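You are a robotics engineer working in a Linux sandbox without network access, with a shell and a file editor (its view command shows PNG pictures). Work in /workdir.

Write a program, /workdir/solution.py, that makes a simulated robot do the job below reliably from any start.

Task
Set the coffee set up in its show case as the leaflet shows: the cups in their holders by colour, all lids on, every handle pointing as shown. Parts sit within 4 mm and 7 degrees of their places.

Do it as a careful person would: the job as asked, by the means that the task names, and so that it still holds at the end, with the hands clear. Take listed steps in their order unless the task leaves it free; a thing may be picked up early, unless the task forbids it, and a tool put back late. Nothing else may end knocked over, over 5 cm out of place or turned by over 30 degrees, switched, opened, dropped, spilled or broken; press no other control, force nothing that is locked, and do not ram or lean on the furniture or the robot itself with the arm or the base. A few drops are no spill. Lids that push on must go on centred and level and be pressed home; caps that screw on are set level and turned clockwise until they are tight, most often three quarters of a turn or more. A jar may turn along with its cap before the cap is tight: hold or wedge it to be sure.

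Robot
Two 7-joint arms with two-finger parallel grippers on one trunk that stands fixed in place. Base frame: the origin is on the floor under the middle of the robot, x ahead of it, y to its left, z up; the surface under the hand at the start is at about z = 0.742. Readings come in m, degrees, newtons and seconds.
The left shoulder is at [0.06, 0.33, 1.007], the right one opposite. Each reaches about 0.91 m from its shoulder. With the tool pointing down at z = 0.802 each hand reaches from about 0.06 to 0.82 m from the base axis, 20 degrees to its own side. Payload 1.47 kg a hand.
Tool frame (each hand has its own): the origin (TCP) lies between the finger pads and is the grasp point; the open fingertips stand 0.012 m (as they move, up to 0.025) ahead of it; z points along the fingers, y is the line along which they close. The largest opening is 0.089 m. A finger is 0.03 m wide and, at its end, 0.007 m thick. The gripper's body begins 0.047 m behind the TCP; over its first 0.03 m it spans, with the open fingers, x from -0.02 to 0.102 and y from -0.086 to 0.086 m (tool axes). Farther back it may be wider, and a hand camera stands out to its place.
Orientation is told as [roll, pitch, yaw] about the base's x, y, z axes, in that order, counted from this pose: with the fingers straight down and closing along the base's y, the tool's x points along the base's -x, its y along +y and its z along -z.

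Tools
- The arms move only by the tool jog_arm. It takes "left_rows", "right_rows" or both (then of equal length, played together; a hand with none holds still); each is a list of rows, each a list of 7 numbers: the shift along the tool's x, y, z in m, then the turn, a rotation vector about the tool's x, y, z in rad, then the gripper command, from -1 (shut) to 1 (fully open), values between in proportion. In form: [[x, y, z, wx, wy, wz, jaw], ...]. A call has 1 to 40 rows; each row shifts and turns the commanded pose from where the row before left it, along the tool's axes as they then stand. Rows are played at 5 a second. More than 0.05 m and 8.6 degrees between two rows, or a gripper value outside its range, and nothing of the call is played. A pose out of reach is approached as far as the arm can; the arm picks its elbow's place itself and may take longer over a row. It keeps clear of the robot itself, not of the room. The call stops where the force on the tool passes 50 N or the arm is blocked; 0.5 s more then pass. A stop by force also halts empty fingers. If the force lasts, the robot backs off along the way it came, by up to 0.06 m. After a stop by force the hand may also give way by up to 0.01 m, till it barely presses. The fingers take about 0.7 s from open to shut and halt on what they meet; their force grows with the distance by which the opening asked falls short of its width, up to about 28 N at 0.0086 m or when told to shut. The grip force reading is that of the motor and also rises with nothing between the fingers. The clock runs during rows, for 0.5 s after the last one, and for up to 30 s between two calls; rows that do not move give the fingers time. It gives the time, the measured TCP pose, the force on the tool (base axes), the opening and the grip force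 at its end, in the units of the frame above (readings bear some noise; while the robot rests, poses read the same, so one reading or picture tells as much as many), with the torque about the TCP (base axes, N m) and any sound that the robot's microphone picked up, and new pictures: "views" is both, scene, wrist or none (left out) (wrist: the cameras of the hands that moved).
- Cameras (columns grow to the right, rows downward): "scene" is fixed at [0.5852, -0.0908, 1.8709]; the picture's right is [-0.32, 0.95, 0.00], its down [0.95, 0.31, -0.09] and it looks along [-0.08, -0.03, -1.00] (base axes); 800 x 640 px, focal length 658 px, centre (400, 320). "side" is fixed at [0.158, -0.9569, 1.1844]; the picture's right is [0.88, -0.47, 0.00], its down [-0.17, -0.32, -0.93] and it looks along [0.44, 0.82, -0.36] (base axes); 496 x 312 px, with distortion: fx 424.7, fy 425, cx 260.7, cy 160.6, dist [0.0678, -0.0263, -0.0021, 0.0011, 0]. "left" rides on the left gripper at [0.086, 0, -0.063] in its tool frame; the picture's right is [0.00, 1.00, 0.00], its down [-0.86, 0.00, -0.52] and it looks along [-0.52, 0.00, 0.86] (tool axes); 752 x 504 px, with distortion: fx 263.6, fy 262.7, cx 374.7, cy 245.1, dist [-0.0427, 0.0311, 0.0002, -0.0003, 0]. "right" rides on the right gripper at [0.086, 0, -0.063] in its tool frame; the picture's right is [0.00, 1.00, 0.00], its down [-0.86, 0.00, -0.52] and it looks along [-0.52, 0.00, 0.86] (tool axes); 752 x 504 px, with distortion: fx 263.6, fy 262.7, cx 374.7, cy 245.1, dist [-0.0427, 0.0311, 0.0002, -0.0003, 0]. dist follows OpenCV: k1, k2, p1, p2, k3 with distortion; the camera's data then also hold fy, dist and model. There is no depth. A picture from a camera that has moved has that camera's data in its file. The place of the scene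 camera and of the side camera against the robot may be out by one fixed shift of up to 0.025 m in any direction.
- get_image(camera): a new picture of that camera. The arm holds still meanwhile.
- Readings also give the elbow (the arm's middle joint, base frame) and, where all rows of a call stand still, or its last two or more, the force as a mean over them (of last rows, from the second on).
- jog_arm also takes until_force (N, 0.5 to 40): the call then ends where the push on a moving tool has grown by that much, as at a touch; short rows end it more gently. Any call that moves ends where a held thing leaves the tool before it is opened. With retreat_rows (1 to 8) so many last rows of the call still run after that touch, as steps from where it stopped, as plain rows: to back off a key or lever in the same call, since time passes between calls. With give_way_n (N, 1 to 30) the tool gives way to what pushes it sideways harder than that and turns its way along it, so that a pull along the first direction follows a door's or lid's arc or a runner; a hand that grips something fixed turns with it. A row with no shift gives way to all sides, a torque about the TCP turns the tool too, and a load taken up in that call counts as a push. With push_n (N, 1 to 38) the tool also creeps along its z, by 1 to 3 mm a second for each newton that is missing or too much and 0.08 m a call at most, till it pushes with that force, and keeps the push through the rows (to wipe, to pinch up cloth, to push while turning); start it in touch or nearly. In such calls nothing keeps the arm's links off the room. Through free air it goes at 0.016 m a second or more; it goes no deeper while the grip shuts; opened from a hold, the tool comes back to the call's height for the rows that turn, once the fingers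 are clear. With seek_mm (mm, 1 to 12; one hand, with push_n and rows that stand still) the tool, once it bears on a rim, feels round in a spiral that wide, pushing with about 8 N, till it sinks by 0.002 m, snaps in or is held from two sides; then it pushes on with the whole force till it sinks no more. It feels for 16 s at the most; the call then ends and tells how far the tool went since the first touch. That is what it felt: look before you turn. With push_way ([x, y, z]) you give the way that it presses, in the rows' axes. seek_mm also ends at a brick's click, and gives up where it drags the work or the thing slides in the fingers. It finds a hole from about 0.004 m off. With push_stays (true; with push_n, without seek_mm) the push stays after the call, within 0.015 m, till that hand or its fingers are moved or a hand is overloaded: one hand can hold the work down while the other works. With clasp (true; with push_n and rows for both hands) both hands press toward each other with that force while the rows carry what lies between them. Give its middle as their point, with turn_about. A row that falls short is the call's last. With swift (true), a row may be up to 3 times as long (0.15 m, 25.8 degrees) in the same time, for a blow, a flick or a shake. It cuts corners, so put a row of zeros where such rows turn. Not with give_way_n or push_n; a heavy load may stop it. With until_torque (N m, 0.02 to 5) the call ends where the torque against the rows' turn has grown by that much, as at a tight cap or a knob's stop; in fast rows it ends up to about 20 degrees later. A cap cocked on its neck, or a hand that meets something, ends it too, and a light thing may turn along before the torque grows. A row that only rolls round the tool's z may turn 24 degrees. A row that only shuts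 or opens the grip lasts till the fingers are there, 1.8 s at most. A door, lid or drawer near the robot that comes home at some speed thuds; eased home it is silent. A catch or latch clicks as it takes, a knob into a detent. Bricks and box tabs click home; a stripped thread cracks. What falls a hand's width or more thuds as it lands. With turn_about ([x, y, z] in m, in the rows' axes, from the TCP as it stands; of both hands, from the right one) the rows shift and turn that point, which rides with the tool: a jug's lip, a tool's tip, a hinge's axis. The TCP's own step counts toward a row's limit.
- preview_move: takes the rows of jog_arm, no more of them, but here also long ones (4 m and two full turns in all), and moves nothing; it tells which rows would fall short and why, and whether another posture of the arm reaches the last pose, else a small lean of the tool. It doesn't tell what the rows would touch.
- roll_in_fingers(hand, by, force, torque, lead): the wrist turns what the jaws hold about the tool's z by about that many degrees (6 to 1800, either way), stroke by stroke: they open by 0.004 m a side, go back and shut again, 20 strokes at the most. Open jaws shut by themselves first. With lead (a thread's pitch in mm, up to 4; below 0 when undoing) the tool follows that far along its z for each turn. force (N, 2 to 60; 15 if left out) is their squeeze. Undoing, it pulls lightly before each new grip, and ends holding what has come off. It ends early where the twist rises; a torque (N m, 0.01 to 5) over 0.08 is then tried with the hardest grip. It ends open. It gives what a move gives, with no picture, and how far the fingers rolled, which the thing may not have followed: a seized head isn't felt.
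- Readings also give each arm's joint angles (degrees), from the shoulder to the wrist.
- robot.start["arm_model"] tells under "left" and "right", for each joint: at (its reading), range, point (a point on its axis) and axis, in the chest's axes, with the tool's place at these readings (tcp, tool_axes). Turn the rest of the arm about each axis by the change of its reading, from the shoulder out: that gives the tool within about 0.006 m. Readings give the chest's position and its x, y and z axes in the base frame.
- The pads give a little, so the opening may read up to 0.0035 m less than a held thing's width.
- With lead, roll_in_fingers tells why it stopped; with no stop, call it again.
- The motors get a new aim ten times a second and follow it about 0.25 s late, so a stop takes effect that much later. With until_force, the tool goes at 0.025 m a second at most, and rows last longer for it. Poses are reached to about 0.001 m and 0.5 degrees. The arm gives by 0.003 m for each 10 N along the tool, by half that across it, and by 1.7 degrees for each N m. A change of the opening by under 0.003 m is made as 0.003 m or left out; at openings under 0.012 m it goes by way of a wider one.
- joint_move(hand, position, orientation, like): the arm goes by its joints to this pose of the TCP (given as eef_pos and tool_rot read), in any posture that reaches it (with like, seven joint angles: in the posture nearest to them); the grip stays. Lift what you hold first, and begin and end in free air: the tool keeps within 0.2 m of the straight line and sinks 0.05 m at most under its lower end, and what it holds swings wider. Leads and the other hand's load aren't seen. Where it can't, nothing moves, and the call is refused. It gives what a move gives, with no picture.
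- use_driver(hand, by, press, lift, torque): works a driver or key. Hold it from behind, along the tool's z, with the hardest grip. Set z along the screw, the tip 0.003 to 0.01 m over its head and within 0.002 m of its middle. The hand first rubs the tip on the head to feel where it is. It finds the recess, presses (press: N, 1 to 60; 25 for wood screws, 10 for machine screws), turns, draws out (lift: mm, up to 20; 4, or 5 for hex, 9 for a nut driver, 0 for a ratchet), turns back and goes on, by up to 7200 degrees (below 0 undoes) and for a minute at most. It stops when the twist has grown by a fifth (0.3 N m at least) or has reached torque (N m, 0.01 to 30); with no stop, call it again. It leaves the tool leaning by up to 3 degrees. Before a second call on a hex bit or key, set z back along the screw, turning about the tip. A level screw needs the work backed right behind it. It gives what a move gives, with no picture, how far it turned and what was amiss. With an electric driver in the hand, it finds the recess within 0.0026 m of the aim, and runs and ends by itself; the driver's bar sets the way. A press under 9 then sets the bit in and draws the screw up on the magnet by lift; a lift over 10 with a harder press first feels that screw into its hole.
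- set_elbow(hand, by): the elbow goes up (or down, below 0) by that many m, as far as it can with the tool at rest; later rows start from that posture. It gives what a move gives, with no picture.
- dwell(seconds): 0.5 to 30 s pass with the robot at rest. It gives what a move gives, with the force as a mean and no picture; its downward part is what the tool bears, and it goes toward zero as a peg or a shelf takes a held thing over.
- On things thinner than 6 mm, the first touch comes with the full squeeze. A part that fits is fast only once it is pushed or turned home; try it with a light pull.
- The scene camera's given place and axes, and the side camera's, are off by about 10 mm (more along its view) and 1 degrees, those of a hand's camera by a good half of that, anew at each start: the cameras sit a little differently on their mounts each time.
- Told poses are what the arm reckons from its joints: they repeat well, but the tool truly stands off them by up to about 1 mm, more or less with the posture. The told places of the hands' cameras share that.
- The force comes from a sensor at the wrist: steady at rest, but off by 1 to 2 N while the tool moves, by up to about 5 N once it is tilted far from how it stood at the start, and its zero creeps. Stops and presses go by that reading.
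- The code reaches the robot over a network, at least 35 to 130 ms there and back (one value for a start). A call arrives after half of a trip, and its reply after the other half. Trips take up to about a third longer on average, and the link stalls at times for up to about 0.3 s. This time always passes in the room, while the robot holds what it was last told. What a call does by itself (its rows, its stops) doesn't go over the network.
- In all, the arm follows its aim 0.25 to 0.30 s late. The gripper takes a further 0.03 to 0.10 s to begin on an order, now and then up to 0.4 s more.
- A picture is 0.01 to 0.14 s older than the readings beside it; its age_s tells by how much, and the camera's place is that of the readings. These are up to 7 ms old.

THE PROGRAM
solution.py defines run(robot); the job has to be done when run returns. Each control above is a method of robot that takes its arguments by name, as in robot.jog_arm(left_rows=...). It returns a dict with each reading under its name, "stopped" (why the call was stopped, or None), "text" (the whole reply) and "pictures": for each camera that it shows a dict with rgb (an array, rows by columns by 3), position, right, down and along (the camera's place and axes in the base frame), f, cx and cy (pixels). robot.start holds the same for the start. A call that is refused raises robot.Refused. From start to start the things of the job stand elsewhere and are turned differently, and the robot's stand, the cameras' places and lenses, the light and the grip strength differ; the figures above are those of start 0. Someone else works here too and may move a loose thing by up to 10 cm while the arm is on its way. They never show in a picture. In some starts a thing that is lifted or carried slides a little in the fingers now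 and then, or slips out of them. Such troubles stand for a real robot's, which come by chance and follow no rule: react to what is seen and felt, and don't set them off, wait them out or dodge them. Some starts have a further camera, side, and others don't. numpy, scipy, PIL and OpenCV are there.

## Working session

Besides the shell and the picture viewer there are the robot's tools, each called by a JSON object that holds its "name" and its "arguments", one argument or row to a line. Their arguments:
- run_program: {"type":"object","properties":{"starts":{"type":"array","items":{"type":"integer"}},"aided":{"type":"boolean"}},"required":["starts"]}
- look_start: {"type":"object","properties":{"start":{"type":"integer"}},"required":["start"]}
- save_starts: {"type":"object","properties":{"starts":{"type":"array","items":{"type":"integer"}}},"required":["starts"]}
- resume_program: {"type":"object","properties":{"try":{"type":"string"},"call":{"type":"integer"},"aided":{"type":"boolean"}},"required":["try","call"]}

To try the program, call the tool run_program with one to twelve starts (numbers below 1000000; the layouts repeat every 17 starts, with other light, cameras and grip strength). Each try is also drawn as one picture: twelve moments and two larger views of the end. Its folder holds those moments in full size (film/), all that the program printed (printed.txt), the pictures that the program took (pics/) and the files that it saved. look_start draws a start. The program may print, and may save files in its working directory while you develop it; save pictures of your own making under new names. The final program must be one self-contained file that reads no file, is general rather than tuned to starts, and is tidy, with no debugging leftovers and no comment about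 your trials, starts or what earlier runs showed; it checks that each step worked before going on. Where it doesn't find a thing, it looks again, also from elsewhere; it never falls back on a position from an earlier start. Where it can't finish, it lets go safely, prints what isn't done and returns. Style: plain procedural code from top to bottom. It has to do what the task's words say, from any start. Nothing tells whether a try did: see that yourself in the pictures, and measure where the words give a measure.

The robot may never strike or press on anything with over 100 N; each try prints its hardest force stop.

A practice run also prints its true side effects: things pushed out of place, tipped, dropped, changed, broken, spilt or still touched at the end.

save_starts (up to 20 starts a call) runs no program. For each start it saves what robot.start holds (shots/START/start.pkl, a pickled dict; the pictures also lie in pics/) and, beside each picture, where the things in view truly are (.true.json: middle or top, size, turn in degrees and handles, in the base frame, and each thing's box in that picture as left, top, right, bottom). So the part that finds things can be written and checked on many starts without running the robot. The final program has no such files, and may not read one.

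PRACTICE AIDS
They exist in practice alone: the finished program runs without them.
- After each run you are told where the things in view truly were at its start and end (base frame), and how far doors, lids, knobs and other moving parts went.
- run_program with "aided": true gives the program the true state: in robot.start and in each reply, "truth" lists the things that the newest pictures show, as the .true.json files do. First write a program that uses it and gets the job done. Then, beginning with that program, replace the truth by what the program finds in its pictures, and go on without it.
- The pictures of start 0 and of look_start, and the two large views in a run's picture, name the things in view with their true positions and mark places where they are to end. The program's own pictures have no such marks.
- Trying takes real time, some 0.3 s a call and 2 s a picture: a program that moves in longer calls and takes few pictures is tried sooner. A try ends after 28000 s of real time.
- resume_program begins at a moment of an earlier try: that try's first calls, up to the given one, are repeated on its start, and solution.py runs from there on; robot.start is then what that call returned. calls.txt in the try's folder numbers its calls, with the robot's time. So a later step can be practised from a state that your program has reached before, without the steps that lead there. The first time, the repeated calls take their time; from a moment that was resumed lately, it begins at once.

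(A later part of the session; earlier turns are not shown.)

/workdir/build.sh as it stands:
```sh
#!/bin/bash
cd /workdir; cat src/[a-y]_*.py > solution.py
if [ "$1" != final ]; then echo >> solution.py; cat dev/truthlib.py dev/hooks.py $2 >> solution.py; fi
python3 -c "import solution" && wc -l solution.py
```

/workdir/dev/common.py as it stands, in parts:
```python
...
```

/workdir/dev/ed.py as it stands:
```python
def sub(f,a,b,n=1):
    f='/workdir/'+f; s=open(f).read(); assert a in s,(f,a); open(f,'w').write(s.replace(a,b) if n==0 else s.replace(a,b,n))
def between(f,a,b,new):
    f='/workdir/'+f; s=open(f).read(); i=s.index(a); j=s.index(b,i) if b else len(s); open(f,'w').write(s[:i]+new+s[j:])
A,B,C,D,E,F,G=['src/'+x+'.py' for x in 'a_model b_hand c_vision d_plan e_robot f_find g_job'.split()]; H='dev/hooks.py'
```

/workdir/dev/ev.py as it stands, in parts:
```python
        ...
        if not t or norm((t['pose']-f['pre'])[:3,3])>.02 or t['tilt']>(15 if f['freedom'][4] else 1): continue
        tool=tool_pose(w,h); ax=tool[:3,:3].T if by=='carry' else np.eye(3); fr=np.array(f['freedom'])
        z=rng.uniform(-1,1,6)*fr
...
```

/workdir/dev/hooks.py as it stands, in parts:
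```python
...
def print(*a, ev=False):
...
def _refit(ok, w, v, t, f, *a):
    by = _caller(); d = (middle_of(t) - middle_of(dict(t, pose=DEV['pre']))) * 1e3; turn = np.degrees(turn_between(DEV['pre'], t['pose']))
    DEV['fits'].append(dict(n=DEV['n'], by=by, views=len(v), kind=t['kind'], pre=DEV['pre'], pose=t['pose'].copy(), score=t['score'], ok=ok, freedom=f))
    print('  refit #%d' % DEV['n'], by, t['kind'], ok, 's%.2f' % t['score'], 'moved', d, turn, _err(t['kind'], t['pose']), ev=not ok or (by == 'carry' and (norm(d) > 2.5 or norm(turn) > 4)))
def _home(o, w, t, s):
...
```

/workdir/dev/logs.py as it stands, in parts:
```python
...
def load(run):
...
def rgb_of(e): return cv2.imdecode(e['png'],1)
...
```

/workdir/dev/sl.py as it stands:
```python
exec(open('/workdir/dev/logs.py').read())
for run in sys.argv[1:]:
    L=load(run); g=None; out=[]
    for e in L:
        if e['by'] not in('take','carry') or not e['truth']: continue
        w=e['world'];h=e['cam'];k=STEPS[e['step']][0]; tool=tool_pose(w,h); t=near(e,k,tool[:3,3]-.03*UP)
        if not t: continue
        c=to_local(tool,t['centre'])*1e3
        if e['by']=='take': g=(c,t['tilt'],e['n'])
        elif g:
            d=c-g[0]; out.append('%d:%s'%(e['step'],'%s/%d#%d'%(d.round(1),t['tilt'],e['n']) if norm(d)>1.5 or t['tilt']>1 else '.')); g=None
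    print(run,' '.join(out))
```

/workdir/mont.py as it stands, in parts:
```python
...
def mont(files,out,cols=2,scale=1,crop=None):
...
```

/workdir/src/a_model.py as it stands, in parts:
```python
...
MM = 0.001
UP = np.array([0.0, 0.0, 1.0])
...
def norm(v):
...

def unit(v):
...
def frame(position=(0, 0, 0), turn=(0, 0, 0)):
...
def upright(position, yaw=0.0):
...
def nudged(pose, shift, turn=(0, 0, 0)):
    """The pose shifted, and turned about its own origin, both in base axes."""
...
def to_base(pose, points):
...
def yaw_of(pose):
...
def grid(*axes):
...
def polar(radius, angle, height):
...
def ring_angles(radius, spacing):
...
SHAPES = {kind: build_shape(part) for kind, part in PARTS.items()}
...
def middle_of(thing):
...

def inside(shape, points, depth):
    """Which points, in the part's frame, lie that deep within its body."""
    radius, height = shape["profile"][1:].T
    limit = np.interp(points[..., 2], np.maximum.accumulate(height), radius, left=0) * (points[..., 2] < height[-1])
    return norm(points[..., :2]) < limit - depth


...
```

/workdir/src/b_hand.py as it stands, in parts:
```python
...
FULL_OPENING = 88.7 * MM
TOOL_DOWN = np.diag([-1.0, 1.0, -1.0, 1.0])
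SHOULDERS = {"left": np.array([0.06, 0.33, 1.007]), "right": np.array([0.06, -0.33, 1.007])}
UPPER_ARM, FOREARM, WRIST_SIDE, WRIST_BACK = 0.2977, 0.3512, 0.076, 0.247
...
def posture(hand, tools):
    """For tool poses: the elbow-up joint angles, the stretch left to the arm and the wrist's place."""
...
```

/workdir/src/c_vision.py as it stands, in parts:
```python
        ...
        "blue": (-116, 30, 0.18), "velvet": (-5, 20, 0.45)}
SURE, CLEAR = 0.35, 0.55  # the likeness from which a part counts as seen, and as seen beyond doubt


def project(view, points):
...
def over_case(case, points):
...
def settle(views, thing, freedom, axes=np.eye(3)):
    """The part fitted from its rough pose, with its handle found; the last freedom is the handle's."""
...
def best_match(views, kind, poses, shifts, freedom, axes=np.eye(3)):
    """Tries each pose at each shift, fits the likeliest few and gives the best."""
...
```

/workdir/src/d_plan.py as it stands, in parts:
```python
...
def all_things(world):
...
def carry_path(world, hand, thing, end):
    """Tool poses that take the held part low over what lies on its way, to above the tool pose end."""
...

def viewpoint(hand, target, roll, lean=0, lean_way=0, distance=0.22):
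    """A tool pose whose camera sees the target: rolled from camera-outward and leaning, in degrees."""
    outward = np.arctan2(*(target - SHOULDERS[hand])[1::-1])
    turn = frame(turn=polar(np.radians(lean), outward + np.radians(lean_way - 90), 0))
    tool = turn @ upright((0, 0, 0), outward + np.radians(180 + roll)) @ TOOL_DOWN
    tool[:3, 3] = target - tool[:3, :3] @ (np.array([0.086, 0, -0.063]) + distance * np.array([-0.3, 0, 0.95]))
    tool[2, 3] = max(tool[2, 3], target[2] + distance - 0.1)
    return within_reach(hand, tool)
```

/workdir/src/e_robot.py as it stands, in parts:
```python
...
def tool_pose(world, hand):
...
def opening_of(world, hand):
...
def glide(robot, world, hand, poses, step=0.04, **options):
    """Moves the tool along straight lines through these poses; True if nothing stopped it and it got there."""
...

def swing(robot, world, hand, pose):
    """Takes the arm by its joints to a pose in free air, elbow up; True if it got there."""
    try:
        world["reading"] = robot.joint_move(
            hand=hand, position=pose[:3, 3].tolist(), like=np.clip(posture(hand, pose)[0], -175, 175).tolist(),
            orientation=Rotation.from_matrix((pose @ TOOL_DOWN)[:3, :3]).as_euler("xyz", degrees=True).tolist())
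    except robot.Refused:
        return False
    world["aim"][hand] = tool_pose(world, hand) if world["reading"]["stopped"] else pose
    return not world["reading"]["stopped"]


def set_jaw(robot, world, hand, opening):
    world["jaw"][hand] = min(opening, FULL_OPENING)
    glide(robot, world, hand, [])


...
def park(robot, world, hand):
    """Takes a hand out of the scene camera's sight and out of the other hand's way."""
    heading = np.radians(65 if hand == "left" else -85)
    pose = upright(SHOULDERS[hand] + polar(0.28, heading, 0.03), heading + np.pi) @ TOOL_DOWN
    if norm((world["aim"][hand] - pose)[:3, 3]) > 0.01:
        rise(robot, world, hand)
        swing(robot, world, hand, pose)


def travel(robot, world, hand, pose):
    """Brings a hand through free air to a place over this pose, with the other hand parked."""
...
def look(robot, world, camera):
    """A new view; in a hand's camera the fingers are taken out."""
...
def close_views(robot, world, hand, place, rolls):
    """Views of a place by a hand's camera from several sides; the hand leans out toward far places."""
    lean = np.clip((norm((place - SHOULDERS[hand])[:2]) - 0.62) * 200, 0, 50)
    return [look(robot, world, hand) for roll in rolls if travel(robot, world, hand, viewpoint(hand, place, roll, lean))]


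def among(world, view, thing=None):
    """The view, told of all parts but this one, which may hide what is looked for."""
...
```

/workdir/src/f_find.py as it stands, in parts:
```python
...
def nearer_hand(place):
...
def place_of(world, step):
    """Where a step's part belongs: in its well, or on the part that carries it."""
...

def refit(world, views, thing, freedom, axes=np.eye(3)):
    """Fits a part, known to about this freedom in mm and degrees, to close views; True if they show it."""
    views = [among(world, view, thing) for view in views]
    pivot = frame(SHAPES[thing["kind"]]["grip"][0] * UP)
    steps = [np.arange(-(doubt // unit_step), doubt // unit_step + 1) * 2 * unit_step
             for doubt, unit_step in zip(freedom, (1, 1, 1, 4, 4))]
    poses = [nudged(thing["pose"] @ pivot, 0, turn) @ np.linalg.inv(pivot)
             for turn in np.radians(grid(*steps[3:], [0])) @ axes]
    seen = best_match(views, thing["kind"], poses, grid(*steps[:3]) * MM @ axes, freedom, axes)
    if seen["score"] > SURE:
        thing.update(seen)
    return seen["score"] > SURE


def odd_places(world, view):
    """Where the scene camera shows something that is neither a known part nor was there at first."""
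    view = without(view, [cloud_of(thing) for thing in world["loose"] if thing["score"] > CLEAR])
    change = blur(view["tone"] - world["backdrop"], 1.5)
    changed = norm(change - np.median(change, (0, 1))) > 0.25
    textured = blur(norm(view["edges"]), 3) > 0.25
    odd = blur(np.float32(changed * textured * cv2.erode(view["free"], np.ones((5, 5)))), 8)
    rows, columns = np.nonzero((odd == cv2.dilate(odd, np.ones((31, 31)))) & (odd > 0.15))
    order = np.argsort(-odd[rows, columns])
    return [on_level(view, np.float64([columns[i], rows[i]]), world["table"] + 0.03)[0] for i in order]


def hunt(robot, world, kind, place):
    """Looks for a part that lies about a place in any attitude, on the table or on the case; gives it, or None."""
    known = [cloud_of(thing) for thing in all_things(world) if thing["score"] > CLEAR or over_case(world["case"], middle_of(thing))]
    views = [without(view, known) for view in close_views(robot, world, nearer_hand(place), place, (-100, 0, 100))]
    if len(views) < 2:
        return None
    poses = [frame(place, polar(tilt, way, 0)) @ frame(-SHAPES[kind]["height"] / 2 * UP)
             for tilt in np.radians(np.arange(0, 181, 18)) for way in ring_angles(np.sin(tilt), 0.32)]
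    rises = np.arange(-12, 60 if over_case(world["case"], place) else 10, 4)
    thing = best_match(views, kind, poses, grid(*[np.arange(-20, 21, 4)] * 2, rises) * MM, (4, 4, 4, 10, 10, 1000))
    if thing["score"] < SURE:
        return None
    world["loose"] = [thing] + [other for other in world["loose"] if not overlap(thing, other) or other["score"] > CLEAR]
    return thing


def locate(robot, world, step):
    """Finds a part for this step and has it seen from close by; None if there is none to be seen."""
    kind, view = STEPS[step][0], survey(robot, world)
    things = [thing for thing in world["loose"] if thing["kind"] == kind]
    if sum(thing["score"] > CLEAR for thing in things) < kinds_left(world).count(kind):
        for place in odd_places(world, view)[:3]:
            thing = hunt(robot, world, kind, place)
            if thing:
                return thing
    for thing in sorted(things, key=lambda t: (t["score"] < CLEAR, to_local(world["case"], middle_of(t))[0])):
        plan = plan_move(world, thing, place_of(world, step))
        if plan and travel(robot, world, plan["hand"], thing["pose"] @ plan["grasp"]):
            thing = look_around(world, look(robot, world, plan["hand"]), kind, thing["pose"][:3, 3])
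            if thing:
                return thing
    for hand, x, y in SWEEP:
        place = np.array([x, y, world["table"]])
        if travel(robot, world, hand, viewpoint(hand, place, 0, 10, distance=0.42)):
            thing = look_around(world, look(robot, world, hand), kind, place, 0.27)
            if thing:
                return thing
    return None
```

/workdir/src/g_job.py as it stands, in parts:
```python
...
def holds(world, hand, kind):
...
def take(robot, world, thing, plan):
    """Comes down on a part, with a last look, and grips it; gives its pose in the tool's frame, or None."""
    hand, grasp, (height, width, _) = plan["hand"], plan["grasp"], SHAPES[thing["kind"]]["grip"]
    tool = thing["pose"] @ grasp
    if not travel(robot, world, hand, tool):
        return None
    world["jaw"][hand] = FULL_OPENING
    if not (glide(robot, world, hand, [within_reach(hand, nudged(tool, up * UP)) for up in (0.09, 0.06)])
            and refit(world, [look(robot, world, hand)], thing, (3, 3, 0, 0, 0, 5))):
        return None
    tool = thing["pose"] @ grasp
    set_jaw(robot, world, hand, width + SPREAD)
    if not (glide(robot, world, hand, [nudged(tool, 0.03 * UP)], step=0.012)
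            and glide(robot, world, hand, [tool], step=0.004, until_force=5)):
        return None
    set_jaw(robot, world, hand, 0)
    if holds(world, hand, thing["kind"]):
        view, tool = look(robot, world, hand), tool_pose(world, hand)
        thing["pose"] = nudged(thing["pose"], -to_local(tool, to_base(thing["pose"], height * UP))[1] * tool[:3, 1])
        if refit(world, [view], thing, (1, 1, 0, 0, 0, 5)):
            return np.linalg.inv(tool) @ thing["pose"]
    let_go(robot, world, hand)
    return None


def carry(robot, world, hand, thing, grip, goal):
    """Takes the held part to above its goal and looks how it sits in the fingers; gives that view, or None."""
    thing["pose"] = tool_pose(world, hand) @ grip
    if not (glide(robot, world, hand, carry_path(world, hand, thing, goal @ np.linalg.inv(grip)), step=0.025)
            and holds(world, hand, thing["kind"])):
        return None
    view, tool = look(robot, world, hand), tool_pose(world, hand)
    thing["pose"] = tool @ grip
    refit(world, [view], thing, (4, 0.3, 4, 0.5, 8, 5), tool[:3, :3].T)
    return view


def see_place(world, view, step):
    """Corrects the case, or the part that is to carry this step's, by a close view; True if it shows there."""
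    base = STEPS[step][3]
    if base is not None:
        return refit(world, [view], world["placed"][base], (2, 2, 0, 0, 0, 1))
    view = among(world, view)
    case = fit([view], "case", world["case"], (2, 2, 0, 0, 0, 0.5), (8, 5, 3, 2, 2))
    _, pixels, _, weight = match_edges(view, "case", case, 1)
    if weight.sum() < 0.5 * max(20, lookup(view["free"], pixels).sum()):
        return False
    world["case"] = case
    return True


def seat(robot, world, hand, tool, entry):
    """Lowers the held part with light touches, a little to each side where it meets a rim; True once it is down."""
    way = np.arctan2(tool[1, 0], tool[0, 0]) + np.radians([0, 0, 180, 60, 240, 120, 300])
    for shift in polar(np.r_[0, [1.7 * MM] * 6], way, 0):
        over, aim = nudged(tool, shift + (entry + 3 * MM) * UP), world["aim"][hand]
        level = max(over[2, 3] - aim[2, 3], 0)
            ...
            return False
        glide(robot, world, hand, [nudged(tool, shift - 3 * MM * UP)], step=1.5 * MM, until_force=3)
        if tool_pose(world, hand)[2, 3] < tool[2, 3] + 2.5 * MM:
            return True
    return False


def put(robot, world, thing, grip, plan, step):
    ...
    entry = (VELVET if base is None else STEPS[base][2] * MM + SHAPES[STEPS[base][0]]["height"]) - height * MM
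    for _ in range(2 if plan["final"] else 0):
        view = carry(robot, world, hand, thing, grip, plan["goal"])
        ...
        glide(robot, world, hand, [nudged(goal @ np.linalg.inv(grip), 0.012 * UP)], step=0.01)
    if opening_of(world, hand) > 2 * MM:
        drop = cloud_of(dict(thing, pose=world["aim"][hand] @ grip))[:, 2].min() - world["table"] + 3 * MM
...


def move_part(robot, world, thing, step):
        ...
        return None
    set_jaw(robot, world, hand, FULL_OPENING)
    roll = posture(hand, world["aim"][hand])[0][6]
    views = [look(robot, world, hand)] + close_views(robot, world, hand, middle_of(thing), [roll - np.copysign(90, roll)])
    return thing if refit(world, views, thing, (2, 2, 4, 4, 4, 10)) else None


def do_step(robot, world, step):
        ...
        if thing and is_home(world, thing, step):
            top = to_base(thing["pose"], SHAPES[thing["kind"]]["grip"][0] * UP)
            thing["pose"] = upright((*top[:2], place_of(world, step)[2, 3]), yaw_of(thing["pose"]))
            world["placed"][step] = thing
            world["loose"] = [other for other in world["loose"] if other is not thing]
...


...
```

```bash
cd /workdir && python3 - <<'EOF'
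exec(open('dev/ed.py').read())
between(F,'def refit(','def odd_places','''def refit(world, views, thing, freedoms, axes=np.eye(3)):
    """Fits a known part to close views; a later, wider freedom counts only if it fits clearly better. True if seen."""
    views = [among(world, view, thing) for view in views]
    pivot, best = frame(SHAPES[thing["kind"]]["grip"][0] * UP), dict(score=-1)
    for freedom in freedoms:
        steps = [np.arange(-(doubt // half), doubt // half + 1) * 2 * half for doubt, half in zip(freedom, (1, 1, 1, 4, 4))]
        poses = [nudged(thing["pose"] @ pivot, 0, turn) @ np.linalg.inv(pivot)
                 for turn in np.radians(grid(*steps[3:], [0])) @ axes]
        seen = best_match(views, thing["kind"], poses, grid(*steps[:3]) * MM @ axes, freedom, axes)
        if seen["score"] > best["score"] + BETTER:
            best = seen
    if best["score"] > SURE:
        thing.update(best)
    return best["score"] > SURE


''')
sub(C,'seen beyond doubt\n','seen beyond doubt\nBETTER = 0.1  # the gain in likeness that makes an unexpected pose credible\n')
between(F,'def hunt(','def locate','''def hunt(robot, world, kind, place):
    """Looks for a part that lies about a place in any attitude, on the table or on the case; gives it, or None."""
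    world["loose"] = [thing for thing in world["loose"] if thing["score"] > CLEAR or norm(middle_of(thing) - place) > 0.05]
    views = close_views(robot, world, nearer_hand(place), place, (-120, 0, 120))
    thing = len(views) > 1 and any_attitude(world, views, kind, place)
    if thing:
        world["loose"].append(thing)
    return thing


''')
sub(F,'def hunt(','''def any_attitude(world, views, kind, place):
    """The part as these views show it near a place, tilted in any way, or None."""
    poses = [frame(place, polar(tilt, way, 0)) @ frame(-SHAPES[kind]["height"] / 2 * UP)
             for tilt in np.radians(np.arange(0, 181, 18)) for way in ring_angles(np.sin(tilt), 0.32)]
    rises = np.arange(-12, 60 if over_case(world["case"], place) else 10, 4)
    thing = best_match(views, kind, poses, grid(*[np.arange(-20, 21, 4)] * 2, rises) * MM, (4, 4, 4, 10, 10, 1000))
    views = [among(world, view) for view in views]
    thing = settle(views, thing, (2, 2, 2, 4, 4, 10))
    level = settle(views, dict(thing, pose=levelled(thing)), (2, 2, 2, 0, 0, 10))
    if level["score"] + BETTER > thing["score"]:
        thing = level
    known = any(norm(middle_of(other) - middle_of(thing)) < 8 * MM for other in all_things(world))
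    return thing if thing["score"] > CLEAR and not known else None


def hunt(''')
sub(A,'def inside(','''def levelled(thing):
    """The part's pose set upright about where it is gripped."""
    height = SHAPES[thing["kind"]]["grip"][0] * UP
    return upright(to_base(thing["pose"], height) - height, yaw_of(thing["pose"]))


def inside(''')
between(G,'            top = to_base(thing','            world["placed"][step] = thing','''            thing["pose"] = levelled(thing)
            thing["pose"][2, 3] = place_of(world, step)[2, 3]
''')
sub(G,'(3, 3, 0, 0, 0, 5)','[(3, 3, 0, 0, 0, 5)]')
sub(G,'(1, 1, 0, 0, 0, 5)','[(1, 1, 0.1, 0, 0, 5)]')
sub(G,'(4, 0.3, 4, 0.5, 8, 5)','[(0, 0, 0, 0, 0, 5), (4, 0.3, 4, 0, 0, 5), (4, 0.3, 4, 0, 8, 5)]')
sub(G,'(2, 2, 0, 0, 0, 1))','[(1, 1, 0, 0, 0, 1)])')
sub(G,'(2, 2, 4, 4, 4, 10)','[(2, 2, 0.1, 0, 0, 10), (2, 2, 4, 4, 4, 10)]')
sub(G,'np.copysign(90, roll)','np.copysign(140, roll)')
sub(G,'''    if not (glide(robot, world, hand, carry_path(world, hand, thing, goal @ np.linalg.inv(grip)), step=0.025)
            and holds(world, hand, thing["kind"])):
        return None
''','''    return (glide(robot, world, hand, carry_path(world, hand, thing, goal @ np.linalg.inv(grip)), step=0.025)
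            and holds(world, hand, thing["kind"]))


def see_grip(robot, world, hand, thing, grip):
    """Looks how the held part sits in the fingers now; gives the view and its pose in the tool's frame."""
''')
sub(G,'Takes the held part to above its goal and looks how it sits in the fingers; gives that view, or None.','Takes the held part to above its goal; True if it got there and is still held.')
sub(G,'''tool[:3, :3].T)
    return view
''','''tool[:3, :3].T)
    return view, np.linalg.inv(tool) @ thing["pose"]
''')
between(G,'    for _ in range(2 if plan','    if opening_of(world, hand) > 2','''    aside = nudged(plan["goal"], -0.03 * unit((plan["goal"] @ plan["grasp"])[:3, 0] * (1, 1, 0)))
    for _ in range(2 if plan["final"] else 0):
        if not carry(robot, world, hand, thing, grip, aside):
            break
        view, grip = see_grip(robot, world, hand, thing, grip)
        if not see_place(world, view, step):
            break
        goal = nudged(plan["goal"], (place_of(world, step) - plan["goal"])[:3, 3])
        if carry(robot, world, hand, thing, grip, goal) and seat(robot, world, hand, goal @ np.linalg.inv(grip), entry):
            thing["pose"] = goal
            return True
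    goal = origin if plan["final"] else plan["goal"]
    if carry(robot, world, hand, thing, grip, goal):
        glide(robot, world, hand, [nudged(goal @ np.linalg.inv(grip), 0.015 * UP)], step=0.01)
''')
sub(G,'''    return (glide(robot, world, hand, carry_path''','''    return (holds(world, hand, thing["kind"])
            and glide(robot, world, hand, carry_path''')
sub(G,'''until_force=3)
        if tool_pose''','''until_force=3)
        if opening_of(world, hand) < 0.7 * width:
            return False
        if tool_pose''')
sub(G,'''    way = np.arctan2(tool[1, 0]''','''    width = opening_of(world, hand)
    way = np.arctan2(tool[1, 0]''')
between(E,'def swing(','def set_jaw','''def joint_move(robot, world, hand, pose):
    try:
        world["reading"] = robot.joint_move(
            hand=hand, position=pose[:3, 3].tolist(), like=np.clip(posture(hand, pose)[0], -175, 175).tolist(),
            orientation=Rotation.from_matrix((pose @ TOOL_DOWN)[:3, :3]).as_euler("xyz", degrees=True).tolist())
    except robot.Refused:
        return False
    world["aim"][hand] = tool_pose(world, hand) if world["reading"]["stopped"] else pose
    return not world["reading"]["stopped"]


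def drawn_in(hand, heading, radius):
    """A pose high over the table, that far from the shoulder, with the camera outward."""
    return upright(SHOULDERS[hand] + polar(radius, heading, 0.03), heading + np.pi) @ TOOL_DOWN


def swing(robot, world, hand, pose):
    """Takes the arm by its joints to a pose in free air, elbow up, if need be in two goes; True if it got there."""
    halfway = ((pose + world["aim"][hand])[:3, 3] / 2 - SHOULDERS[hand]) @ (1, 1j, 0)
    return joint_move(robot, world, hand, pose) or (
        joint_move(robot, world, hand, drawn_in(hand, np.angle(halfway), 0.4)) and joint_move(robot, world, hand, pose))


''')
sub(E,'''    heading = np.radians(65 if hand == "left" else -85)
    pose = upright(SHOULDERS[hand] + polar(0.28, heading, 0.03), heading + np.pi) @ TOOL_DOWN
''','''    pose = drawn_in(hand, np.radians(65 if hand == "left" else -85), 0.28)
''')
sub(D,'distance=0.22):','distance=0.24, slant=18):')
sub(D,'''    tool[:3, 3] = target - tool[:3, :3] @ (np.array([0.086, 0, -0.063]) + distance * np.array([-0.3, 0, 0.95]))
    tool[2, 3] = max(tool[2, 3], target[2] + distance - 0.1)
''','''    sight = np.array([-np.sin(np.radians(slant)), 0, np.cos(np.radians(slant))])
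    tool[:3, 3] = target - tool[:3, :3] @ (HAND_CAMERA + distance * sight)
''')
sub(B,'SHOULDERS =','HAND_CAMERA = np.array([0.086, 0, -0.063])\nSHOULDERS =')
sub(E,'''    return [look(robot, world, hand) for roll in rolls if travel(robot, world, hand, viewpoint(hand, place, roll, lean))]''','''    poses = [viewpoint(hand, place, roll, lean, slant=32) for roll in rolls]
    return [look(robot, world, hand) for pose in poses if travel(robot, world, hand, pose)]''')
sub(E,'''    lean = np.clip((norm((place''','''    set_jaw(robot, world, hand, FULL_OPENING)
    lean = np.clip((norm((place''')
sub(E,'''    world["jaw"][hand] = min(opening, FULL_OPENING)
    glide(robot, world, hand, [])''','''    if opening != world["jaw"][hand]:
        world["jaw"][hand] = min(opening, FULL_OPENING)
        glide(robot, world, hand, [])''')
sub(H,"by == 'carry'","by == 'see_grip'")
sub('dev/ev.py',"by=='carry'","by in('carry','see_grip')")
sub('dev/sl.py',"'carry'","'carry','see_grip'")
EOF
./build.sh
```

```text
1368 solution.py
```

{"name": "run_program", "arguments": {
  "starts": [9,11,13,1],
  "aided": true
}}

```text
start 9: the program ran to its end; ended at 695 s after 454 calls; force stops 0; side effects: none; picture: runs/009_start9/film.png
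truly, at the start (base frame, m): copper cup holder middle [0.525, -0.017, 0.758], turned 29.0 degrees; blue china cup middle [0.78, -0.422, 0.756], turned 159.0 degrees; copper cup lid middle [0.437, -0.457, 0.756], turned 143.0 degrees; copper cup holder middle [0.67, 0.019, 0.758], turned -67.0 degrees; red china cup middle [0.553, -0.419, 0.756], turned -65.0 degrees; copper cup lid middle [0.685, -0.56, 0.756], turned -128.0 degrees; copper cup holder middle [0.771, 0.109, 0.758], turned -8.0 degrees; green china cup middle [0.675, -0.451, 0.756], turned 9.0 degrees; copper cup lid middle [0.885, -0.596, 0.756], turned -83.0 degrees; tinned sweet bowl middle [0.562, 0.125, 0.759], turned -3.0 degrees; tinned bowl lid middle [0.581, -0.638, 0.756], turned 166.0 degrees; long-handled coffee pot middle [0.401, 0.045, 0.781], turned 111.0 degrees; velvet-lined show case middle [0.682, -0.222, 0.748], turned -85.0 degrees
truly, at the end (base frame, m): copper cup holder middle [0.648, -0.317, 0.77], turned -84.0 degrees; blue china cup middle [0.632, -0.127, 0.782], turned 179.0 degrees; copper cup lid middle [0.632, -0.127, 0.816], turned 171.0 degrees; copper cup holder middle [0.641, -0.226, 0.77], turned -84.0 degrees; red china cup middle [0.64, -0.217, 0.782], turned -46.0 degrees; copper cup lid middle [0.641, -0.216, 0.816], turned -95.0 degrees; copper cup holder middle [0.633, -0.138, 0.77], turned -86.0 degrees; green china cup middle [0.647, -0.306, 0.782], turned 29.0 degrees; copper cup lid middle [0.647, -0.306, 0.816], turned 39.0 degrees; tinned sweet bowl middle [0.715, -0.134, 0.771], turned -28.0 degrees; tinned bowl lid middle [0.716, -0.134, 0.808], turned -144.0 degrees; long-handled coffee pot middle [0.726, -0.276, 0.793], turned -86.0 degrees
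s3 #143 refit #143 see_grip holder True s0.75 moved [-1.4  3.3 -8.4] [ 0.  0. -0.] err[-0.4  2.7 -0.6] y0.8 tilt 0.1/0
s9 #321 STOP glide in row 8 (right hand): the held thing left the tool; the com
s9 #326 survey moved [('cup lid', 64)]
s9 #340 STOP glide in row 12 (right hand): the held thing left the tool; the co
s9 #345 survey moved [('cup lid', 133)]
s10 #389 STOP glide in row 6 (right hand): the held thing left the tool; the com
s10 #394 survey moved [('cup lid', 36)]
s11 #440 refit #440 see_grip cup lid False s0.40 moved [0. 0. 0.] [0. 0. 0.] err[0.  0.5 0.9] y0.0 tilt 0.1/0
The coffee set is in its case. END 1.0/0/y-1 0.6/0 1.6/0 1.9/0/y-1 0.7/0/y1 1.4/0/y1 1.1/0 1.5/0 0.7/0 1.1/0 1.7/0 0.7/0 real 480

start 11: the program ran to its end; ended at 722 s after 454 calls; force stops 0; side effects: none; picture: runs/009_start11/film.png
truly, at the start (base frame, m): copper cup holder middle [0.471, -0.12, 0.759], turned -2.0 degrees; blue china cup middle [0.763, -0.307, 0.757], turned -148.0 degrees; copper cup lid middle [0.384, -0.428, 0.757], turned -133.0 degrees; copper cup holder middle [0.577, -0.026, 0.759], turned -87.0 degrees; red china cup middle [0.514, -0.447, 0.757], turned 104.0 degrees; copper cup lid middle [0.549, -0.551, 0.757], turned 86.0 degrees; copper cup holder middle [0.747, 0.02, 0.759], turned 79.0 degrees; green china cup middle [0.704, -0.483, 0.757], turned -119.0 degrees; copper cup lid middle [0.676, -0.606, 0.757], turned -140.0 degrees; tinned sweet bowl middle [0.4, 0.011, 0.76], turned 13.0 degrees; tinned bowl lid middle [0.526, -0.686, 0.757], turned -91.0 degrees; long-handled coffee pot middle [0.781, 0.155, 0.782], turned 20.0 degrees; velvet-lined show case middle [0.63, -0.253, 0.749], turned -94.0 degrees
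truly, at the end (base frame, m): copper cup holder middle [0.588, -0.251, 0.771], turned -95.0 degrees; blue china cup middle [0.595, -0.152, 0.783], turned -138.0 degrees; copper cup lid middle [0.595, -0.152, 0.817], turned -93.0 degrees; copper cup holder middle [0.595, -0.162, 0.771], turned -97.0 degrees; red china cup middle [0.59, -0.241, 0.783], turned 130.0 degrees; copper cup lid middle [0.59, -0.241, 0.817], turned 126.0 degrees; copper cup holder middle [0.581, -0.341, 0.771], turned -94.0 degrees; green china cup middle [0.581, -0.331, 0.783], turned -109.0 degrees; copper cup lid middle [0.582, -0.332, 0.817], turned -114.0 degrees; tinned sweet bowl middle [0.677, -0.172, 0.772], turned -22.0 degrees; tinned bowl lid middle [0.677, -0.172, 0.809], turned -36.0 degrees; long-handled coffee pot middle [0.666, -0.315, 0.794], turned -94.0 degrees
s1 #92 seat True 4
s3 #141 refit #141 take holder False s0.83 moved [0. 0. 0.] [0. 0. 0.] err[-84.4 -43.3  -1.2] y0.5 tilt 0.0/0
s3 #141 take False 0.0888
s3 #144 survey moved [('holder', 94)]
s3 #144 plan None holder [832.3  51.2 735.8]
s3 #169 seat True 4
s4 #180 plan None holder [832.2  51.3 735.8]
s5 #210 plan None holder [832.3  51.2 735.8]
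s5 #244 survey moved [('holder', 217)]
The coffee set is in its case. END 0.8/0/y0 1.5/0 1.5/0 1.9/0/y-3 0.7/0/y-1 1.2/0/y0 1.7/0 1.5/0 1.9/0 1.7/0 1.5/0 2.2/0 real 544

start 13: the program ran to its end; ended at 816 s after 520 calls; force stops 0; side effects: none; picture: runs/009_start13/film.png
truly, at the start (base frame, m): copper cup holder middle [0.49, 0.024, 0.755], turned -12.0 degrees; blue china cup middle [0.706, -0.424, 0.753], turned 166.0 degrees; copper cup lid middle [0.387, -0.372, 0.753], turned -34.0 degrees; copper cup holder middle [0.642, 0.03, 0.755], turned 54.0 degrees; red china cup middle [0.496, -0.278, 0.753], turned 102.0 degrees; copper cup lid middle [0.54, -0.449, 0.753], turned -103.0 degrees; copper cup holder middle [0.821, 0.042, 0.755], turned 135.0 degrees; green china cup middle [0.634, -0.453, 0.753], turned 78.0 degrees; copper cup lid middle [0.744, -0.52, 0.753], turned -71.0 degrees; tinned sweet bowl middle [0.682, 0.149, 0.756], turned -96.0 degrees; tinned bowl lid middle [0.653, -0.65, 0.753], turned -49.0 degrees; long-handled coffee pot middle [0.744, 0.248, 0.778], turned 0.0 degrees; velvet-lined show case middle [0.68, -0.186, 0.745], turned -94.0 degrees
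truly, at the end (base frame, m): copper cup holder middle [0.638, -0.183, 0.767], turned -94.0 degrees; blue china cup middle [0.643, -0.083, 0.779], turned -168.0 degrees; copper cup lid middle [0.643, -0.083, 0.813], turned -7.0 degrees; copper cup holder middle [0.643, -0.093, 0.767], turned -95.0 degrees; red china cup middle [0.639, -0.173, 0.779], turned 114.0 degrees; copper cup lid middle [0.639, -0.173, 0.813], turned -76.0 degrees; copper cup holder middle [0.633, -0.274, 0.767], turned -91.0 degrees; green china cup middle [0.633, -0.264, 0.779], turned 104.0 degrees; copper cup lid middle [0.633, -0.264, 0.813], turned -34.0 degrees; tinned sweet bowl middle [0.726, -0.105, 0.768], turned -114.0 degrees; tinned bowl lid middle [0.727, -0.104, 0.805], turned -4.0 degrees; long-handled coffee pot middle [0.716, -0.246, 0.79], turned -94.0 degrees
sNone #19 REFUSED joint_move it found no way there; nothing moved [0.17833311328739587, 0.5837661803702621, 1.037]
s0 #60 survey moved [('pot', 223)]
s1 #89 REFUSED joint_move it found no way there; nothing moved [0.08440360796934428, -0.6089345154656888, 1.037]
s2 #139 refit #139 see_grip bowl lid True s0.70 moved [ 0.4 -0.  -4.9] [0. 0. 0.] err[-0.1  2.   1.8] y0.0 tilt 0.1/1
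s3 #174 survey moved [('holder', 134)]
s3 #188 STOP glide in row 5 (right hand): the held thing left the tool; the com
s11 #447 STOP glide in row 15 (right hand): the held thing left the tool; the co
s11 #452 survey moved [('cup lid', 203)]
s11 #466 STOP glide in row 5 (right hand): the held thing left the tool; the com
s11 #485 STOP glide in row 5 (right hand): the held thing left the tool; the com
s11 #490 survey moved [('cup lid', 28)]
The coffee set is in its case. END 1.3/0/y0 1.0/0 1.2/0 1.3/0/y-1 0.4/0/y0 1.1/0/y3 2.1/0 0.3/0 1.2/0 2.1/0 0.3/0 1.2/0 real 590

start 1: the program ran to its end; ended at 753 s after 445 calls; force stops 0; side effects: none; picture: runs/009_start1/film.png
truly, at the start (base frame, m): copper cup holder middle [0.524, 0.097, 0.77], turned 65.0 degrees; blue china cup middle [0.689, -0.433, 0.768], turned 81.0 degrees; copper cup lid middle [0.31, -0.379, 0.768], turned 5.0 degrees; copper cup holder middle [0.666, 0.071, 0.77], turned 64.0 degrees; red china cup middle [0.45, -0.32, 0.768], turned 66.0 degrees; copper cup lid middle [0.625, -0.525, 0.768], turned 32.0 degrees; copper cup holder middle [0.771, 0.075, 0.77], turned 133.0 degrees; green china cup middle [0.542, -0.385, 0.768], turned 169.0 degrees; copper cup lid middle [0.812, -0.57, 0.768], turned -127.0 degrees; tinned sweet bowl middle [0.503, 0.282, 0.771], turned -9.0 degrees; tinned bowl lid middle [0.621, -0.717, 0.768], turned 65.0 degrees; long-handled coffee pot middle [0.706, 0.232, 0.793], turned 11.0 degrees; velvet-lined show case middle [0.648, -0.185, 0.761], turned -96.0 degrees
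truly, at the end (base frame, m): copper cup holder middle [0.614, -0.091, 0.782], turned -98.0 degrees; blue china cup middle [0.616, -0.081, 0.794], turned 118.0 degrees; copper cup lid middle [0.617, -0.081, 0.828], turned 42.0 degrees; copper cup holder middle [0.606, -0.18, 0.782], turned -97.0 degrees; red china cup middle [0.608, -0.169, 0.794], turned 73.0 degrees; copper cup lid middle [0.609, -0.17, 0.828], turned 70.0 degrees; copper cup holder middle [0.597, -0.269, 0.782], turned -96.0 degrees; green china cup middle [0.599, -0.259, 0.794], turned -167.0 degrees; copper cup lid middle [0.6, -0.259, 0.828], turned -104.0 degrees; tinned sweet bowl middle [0.696, -0.105, 0.783], turned -47.0 degrees; tinned bowl lid middle [0.696, -0.106, 0.82], turned 118.0 degrees; long-handled coffee pot middle [0.681, -0.248, 0.805], turned -97.0 degrees
s1 #90 seat True 3
s3 #153 survey moved [('holder', 144)]
s3 #176 seat True 3
s8 #320 take False 0.0108
s8 #323 survey moved [('green cup', 85)]
s11 #442 REFUSED joint_move it found no way there; nothing moved [0.08440360796934428, -0.6089345154656888, 1.037]
The coffee set is in its case. END 0.7/0/y-1 0.8/0 1.5/0 1.3/0/y-2 0.9/0/y-1 1.4/0/y0 0.7/0 1.8/0 1.6/0 0.4/0 1.9/0 2.4/0 real 540
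```

```bash
cd /workdir && grep -A22 "^STEP 5" runs/009_start11/trace.txt | grep -v refit | cut -c1-170; for s in 11 1; do grep -B9 "seat True [3-7]" runs/009_start$s/trace.txt | grep -v "take True" | cut -c1-150; done; python3 - <<'EOF'
exec(open('/workdir/dev/logs.py').read())
ims=[]
L=load('009_start1')
for e in L:
    if 305<e['n']<326:
        print(e['n'],e['by'],[(t['centre'],t['yaw']) for t in e['truth'] if 'green' in t['name']])
        if e['by']=='take': ims.append(rgb_of(e)[40:440,175:575,::-1])
L=load('009_start9')
for e in L:
    if e['step']==11 and e['by'] in('take','see_grip'): ims.append(rgb_of(e)[40:440,175:575,::-1])
mont(ims,'v/a.png',4)
EOF
```

```text
STEP 5 holder #208 t 329.4 real 240
  plan None holder [832.3  51.2 735.8]
  plan holder [828.3  53.2] s0.77 err[-0.5 -0.7 -1.2] y-0.4 tilt 0.0/0 left cost 13.5 RELAY [620.  -13.1] lean 60 j7 102>131 slack 3 81
  take True 0.052
  survey moved [('holder', 217)]
  plan holder [625.  -13.2] s0.75 err[ 4.9 -0.9 -1.2] y-0.9 tilt 0.0/0 right cost 0.4 final lean 0 j7 -40>110 slack 77 203
  plan holder [619.9 -12.6] s0.78 err[-0.2 -0.3 -1.2] y-0.8 tilt 0.0/0 right cost -0.6 final lean 0 j7 -70>80 slack 81 203
  take True 0.0524
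   touch #263 [-0.4 -0.7  0.3] [-0.1, -0.3, 0.4] [0.03, 0.0, 0.01]
  seat True 1
  home True [ 0.1 -1.   0. ] tilt 0.0 yaw -0.6
STEP 6 blue cup #272 t 440.3 real 337
  plan blue cup [ 763.  -308.6] s0.88 err[-0.  -1.6 -1.2] y0.0 tilt 0.0/0 right cost 0.3 final lean 6 j7 -31>-25 slack 44 181
  plan blue cup [ 762.7 -306.7] s0.92 err[-0.3  0.3 -1.2] y0.0 tilt 0.0/0 right cost -0.7 final lean 6 j7 -31>-25 slack 44 181
  take True 0.0451
  plan bowl [399.8  11.5] s0.79 err[-0.2  0.5 -1.2] y0.0 tilt 0.0/0 right cost -1.0 final lean 0 j7 -105>-101 slack 243 85
  refit #74 take bowl True s0.75 moved [-0.6 -1.3  0. ] [0. 0. 0.] err[-0.8 -0.8 -1.2] y0.0 tilt 0.0/0
  refit #80 take bowl True s0.73 moved [-0.4 -0.3  0.1] [0. 0. 0.] err[-0.1  0.  -1.1] y0.0 tilt 0.0/0
  refit #83 see_grip bowl True s0.67 moved [0. 0. 0.] [0. 0. 0.] err[-0.9  0.1 -0.9] y0.0 tilt 0.2/0
   touch #86 [0.  0.1 9.7] [-0.1, -0.3, -0.3] [0.0, 0.03, 0.0]
   touch #88 [ 0.2 -0.5 10. ] [-0.3, -0.3, 0.0] [-0.01, -0.05, 0.0]
   touch #90 [-0.6  1.2  9.6] [-0.3, 0.2, 0.1] [-0.04, 0.02, 0.0]
   touch #92 [ 1.2 -0.6 -0.1] [0.0, 0.2, 0.2] [-0.04, -0.02, 0.0]
  seat True 4
--
  plan holder [575.8 -14.7] s0.76 err[-0.7  1.  -1.2] y-1.0 tilt 0.0/0 right cost -1.0 final lean 0 j7 -106>-111 slack 120 157
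  refit #151 take holder True s0.83 moved [ 0.3 -0.6  0. ] [ 0.  0. -0.] err[-0.4  0.4 -1.2] y-1.0 tilt 0.0/0
  refit #157 take holder True s0.80 moved [-0.3 -0.5  0. ] [0.  0.  1.8] err[-0.6  0.1 -1.1] y0.8 tilt 0.0/0
  refit #160 see_grip holder True s0.59 moved [ 0.  0. -0.] [0. 0. 0.] err[-0.2  0.3 -0.4] y0.9 tilt 0.1/0
   touch #163 [-0.1 -0.1  9.3] [-0.2, -0.1, -0.3] [0.01, -0.01, 0.0]
   touch #165 [ 0.1 -0.7  9.8] [0.2, -0.7, -0.1] [-0.05, 0.01, -0.01]
   touch #167 [-0.6  1.3 10. ] [-0.1, -0.4, -0.1] [0.03, 0.03, 0.0]
   touch #169 [ 0.9 -0.3 -0.1] [0.4, 0.0, 0.3] [-0.01, 0.03, 0.0]
  seat True 4
  plan bowl [512.2 285.7] s0.75 err[9.2 3.7 0.4] y0.0 tilt 0.0/0 right cost 1.1 final lean 18 j7 -9>-5 slack 34 120
  plan bowl [502.4 283.2] s0.70 err[-0.6  1.2  0.4] y0.0 tilt 0.0/0 right cost -0.1 final lean 12 j7 -7>-4 slack 19 96
  refit #74 take bowl True s0.79 moved [ 0.5 -1.8  0. ] [0. 0. 0.] err[-0.1 -0.6  0.4] y0.0 tilt 0.0/0
  refit #80 take bowl True s0.60 moved [-0.8  0.5 -0. ] [0. 0. 0.] err[-0.7 -0.2  0.4] y0.0 tilt 0.0/0
  refit #83 see_grip bowl True s0.63 moved [0. 0. 0.] [0. 0. 0.] err[-0.5  0.3  0.3] y0.0 tilt 0.3/0
   touch #86 [-0.2  0.8  9.7] [-0.1, -0.4, -0.4] [0.06, 0.02, 0.01]
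   touch #88 [ 0.9 -0.1 11.1] [-0.2, -0.3, 0.4] [0.06, 0.0, 0.0]
   touch #90 [-0.4  0.3 -0.1] [0.3, 0.0, 0.3] [0.07, -0.02, 0.01]
  seat True 3
--
  plan holder [526.3  89.6] s0.76 err[6.7 2.  0.4] y-0.7 tilt 0.0/0 right cost 0.4 final lean 0 j7 -67>77 slack 97 111
  plan holder [520.3  86.4] s0.73 err[ 0.7 -1.3  0.4] y-0.9 tilt 0.0/0 right cost -0.6 final lean 0 j7 -67>77 slack 103 111
  refit #160 take holder True s0.82 moved [-0.8  0.2  0. ] [ 0.   0.  -0.2] err[-0.1 -1.1  0.4] y-1.1 tilt 0.0/0
  refit #166 take holder True s0.74 moved [-0.3 -0.9  0.1] [0.  0.  0.2] err[-0.1 -2.   0.1] y0.1 tilt 0.0/0
  refit #169 see_grip holder True s0.65 moved [-0.  0. -0.] [-0.  -0.   0.9] err[0.3 0.7 0. ] y0.8 tilt 0.1/0
   touch #172 [0.7 0.5 9.9] [0.3, -0.1, -0.4] [0.04, 0.07, -0.01]
   touch #174 [-0.  -0.4 11.1] [0.2, -0.4, 0.0] [0.06, -0.03, -0.01]
   touch #176 [-0.4  0.5  0.3] [0.6, 0.1, 0.0] [0.0, 0.04, 0.0]
  seat True 3
307 move_part [([0.634, -0.453, 0.753], 78.0)]
311 move_part [([0.634, -0.453, 0.753], 78.0)]
313 survey [([0.634, -0.453, 0.753], 78.0)]
316 locate [([0.634, -0.453, 0.753], 78.0)]
320 take [([0.634, -0.453, 0.753], 78.0)]
```

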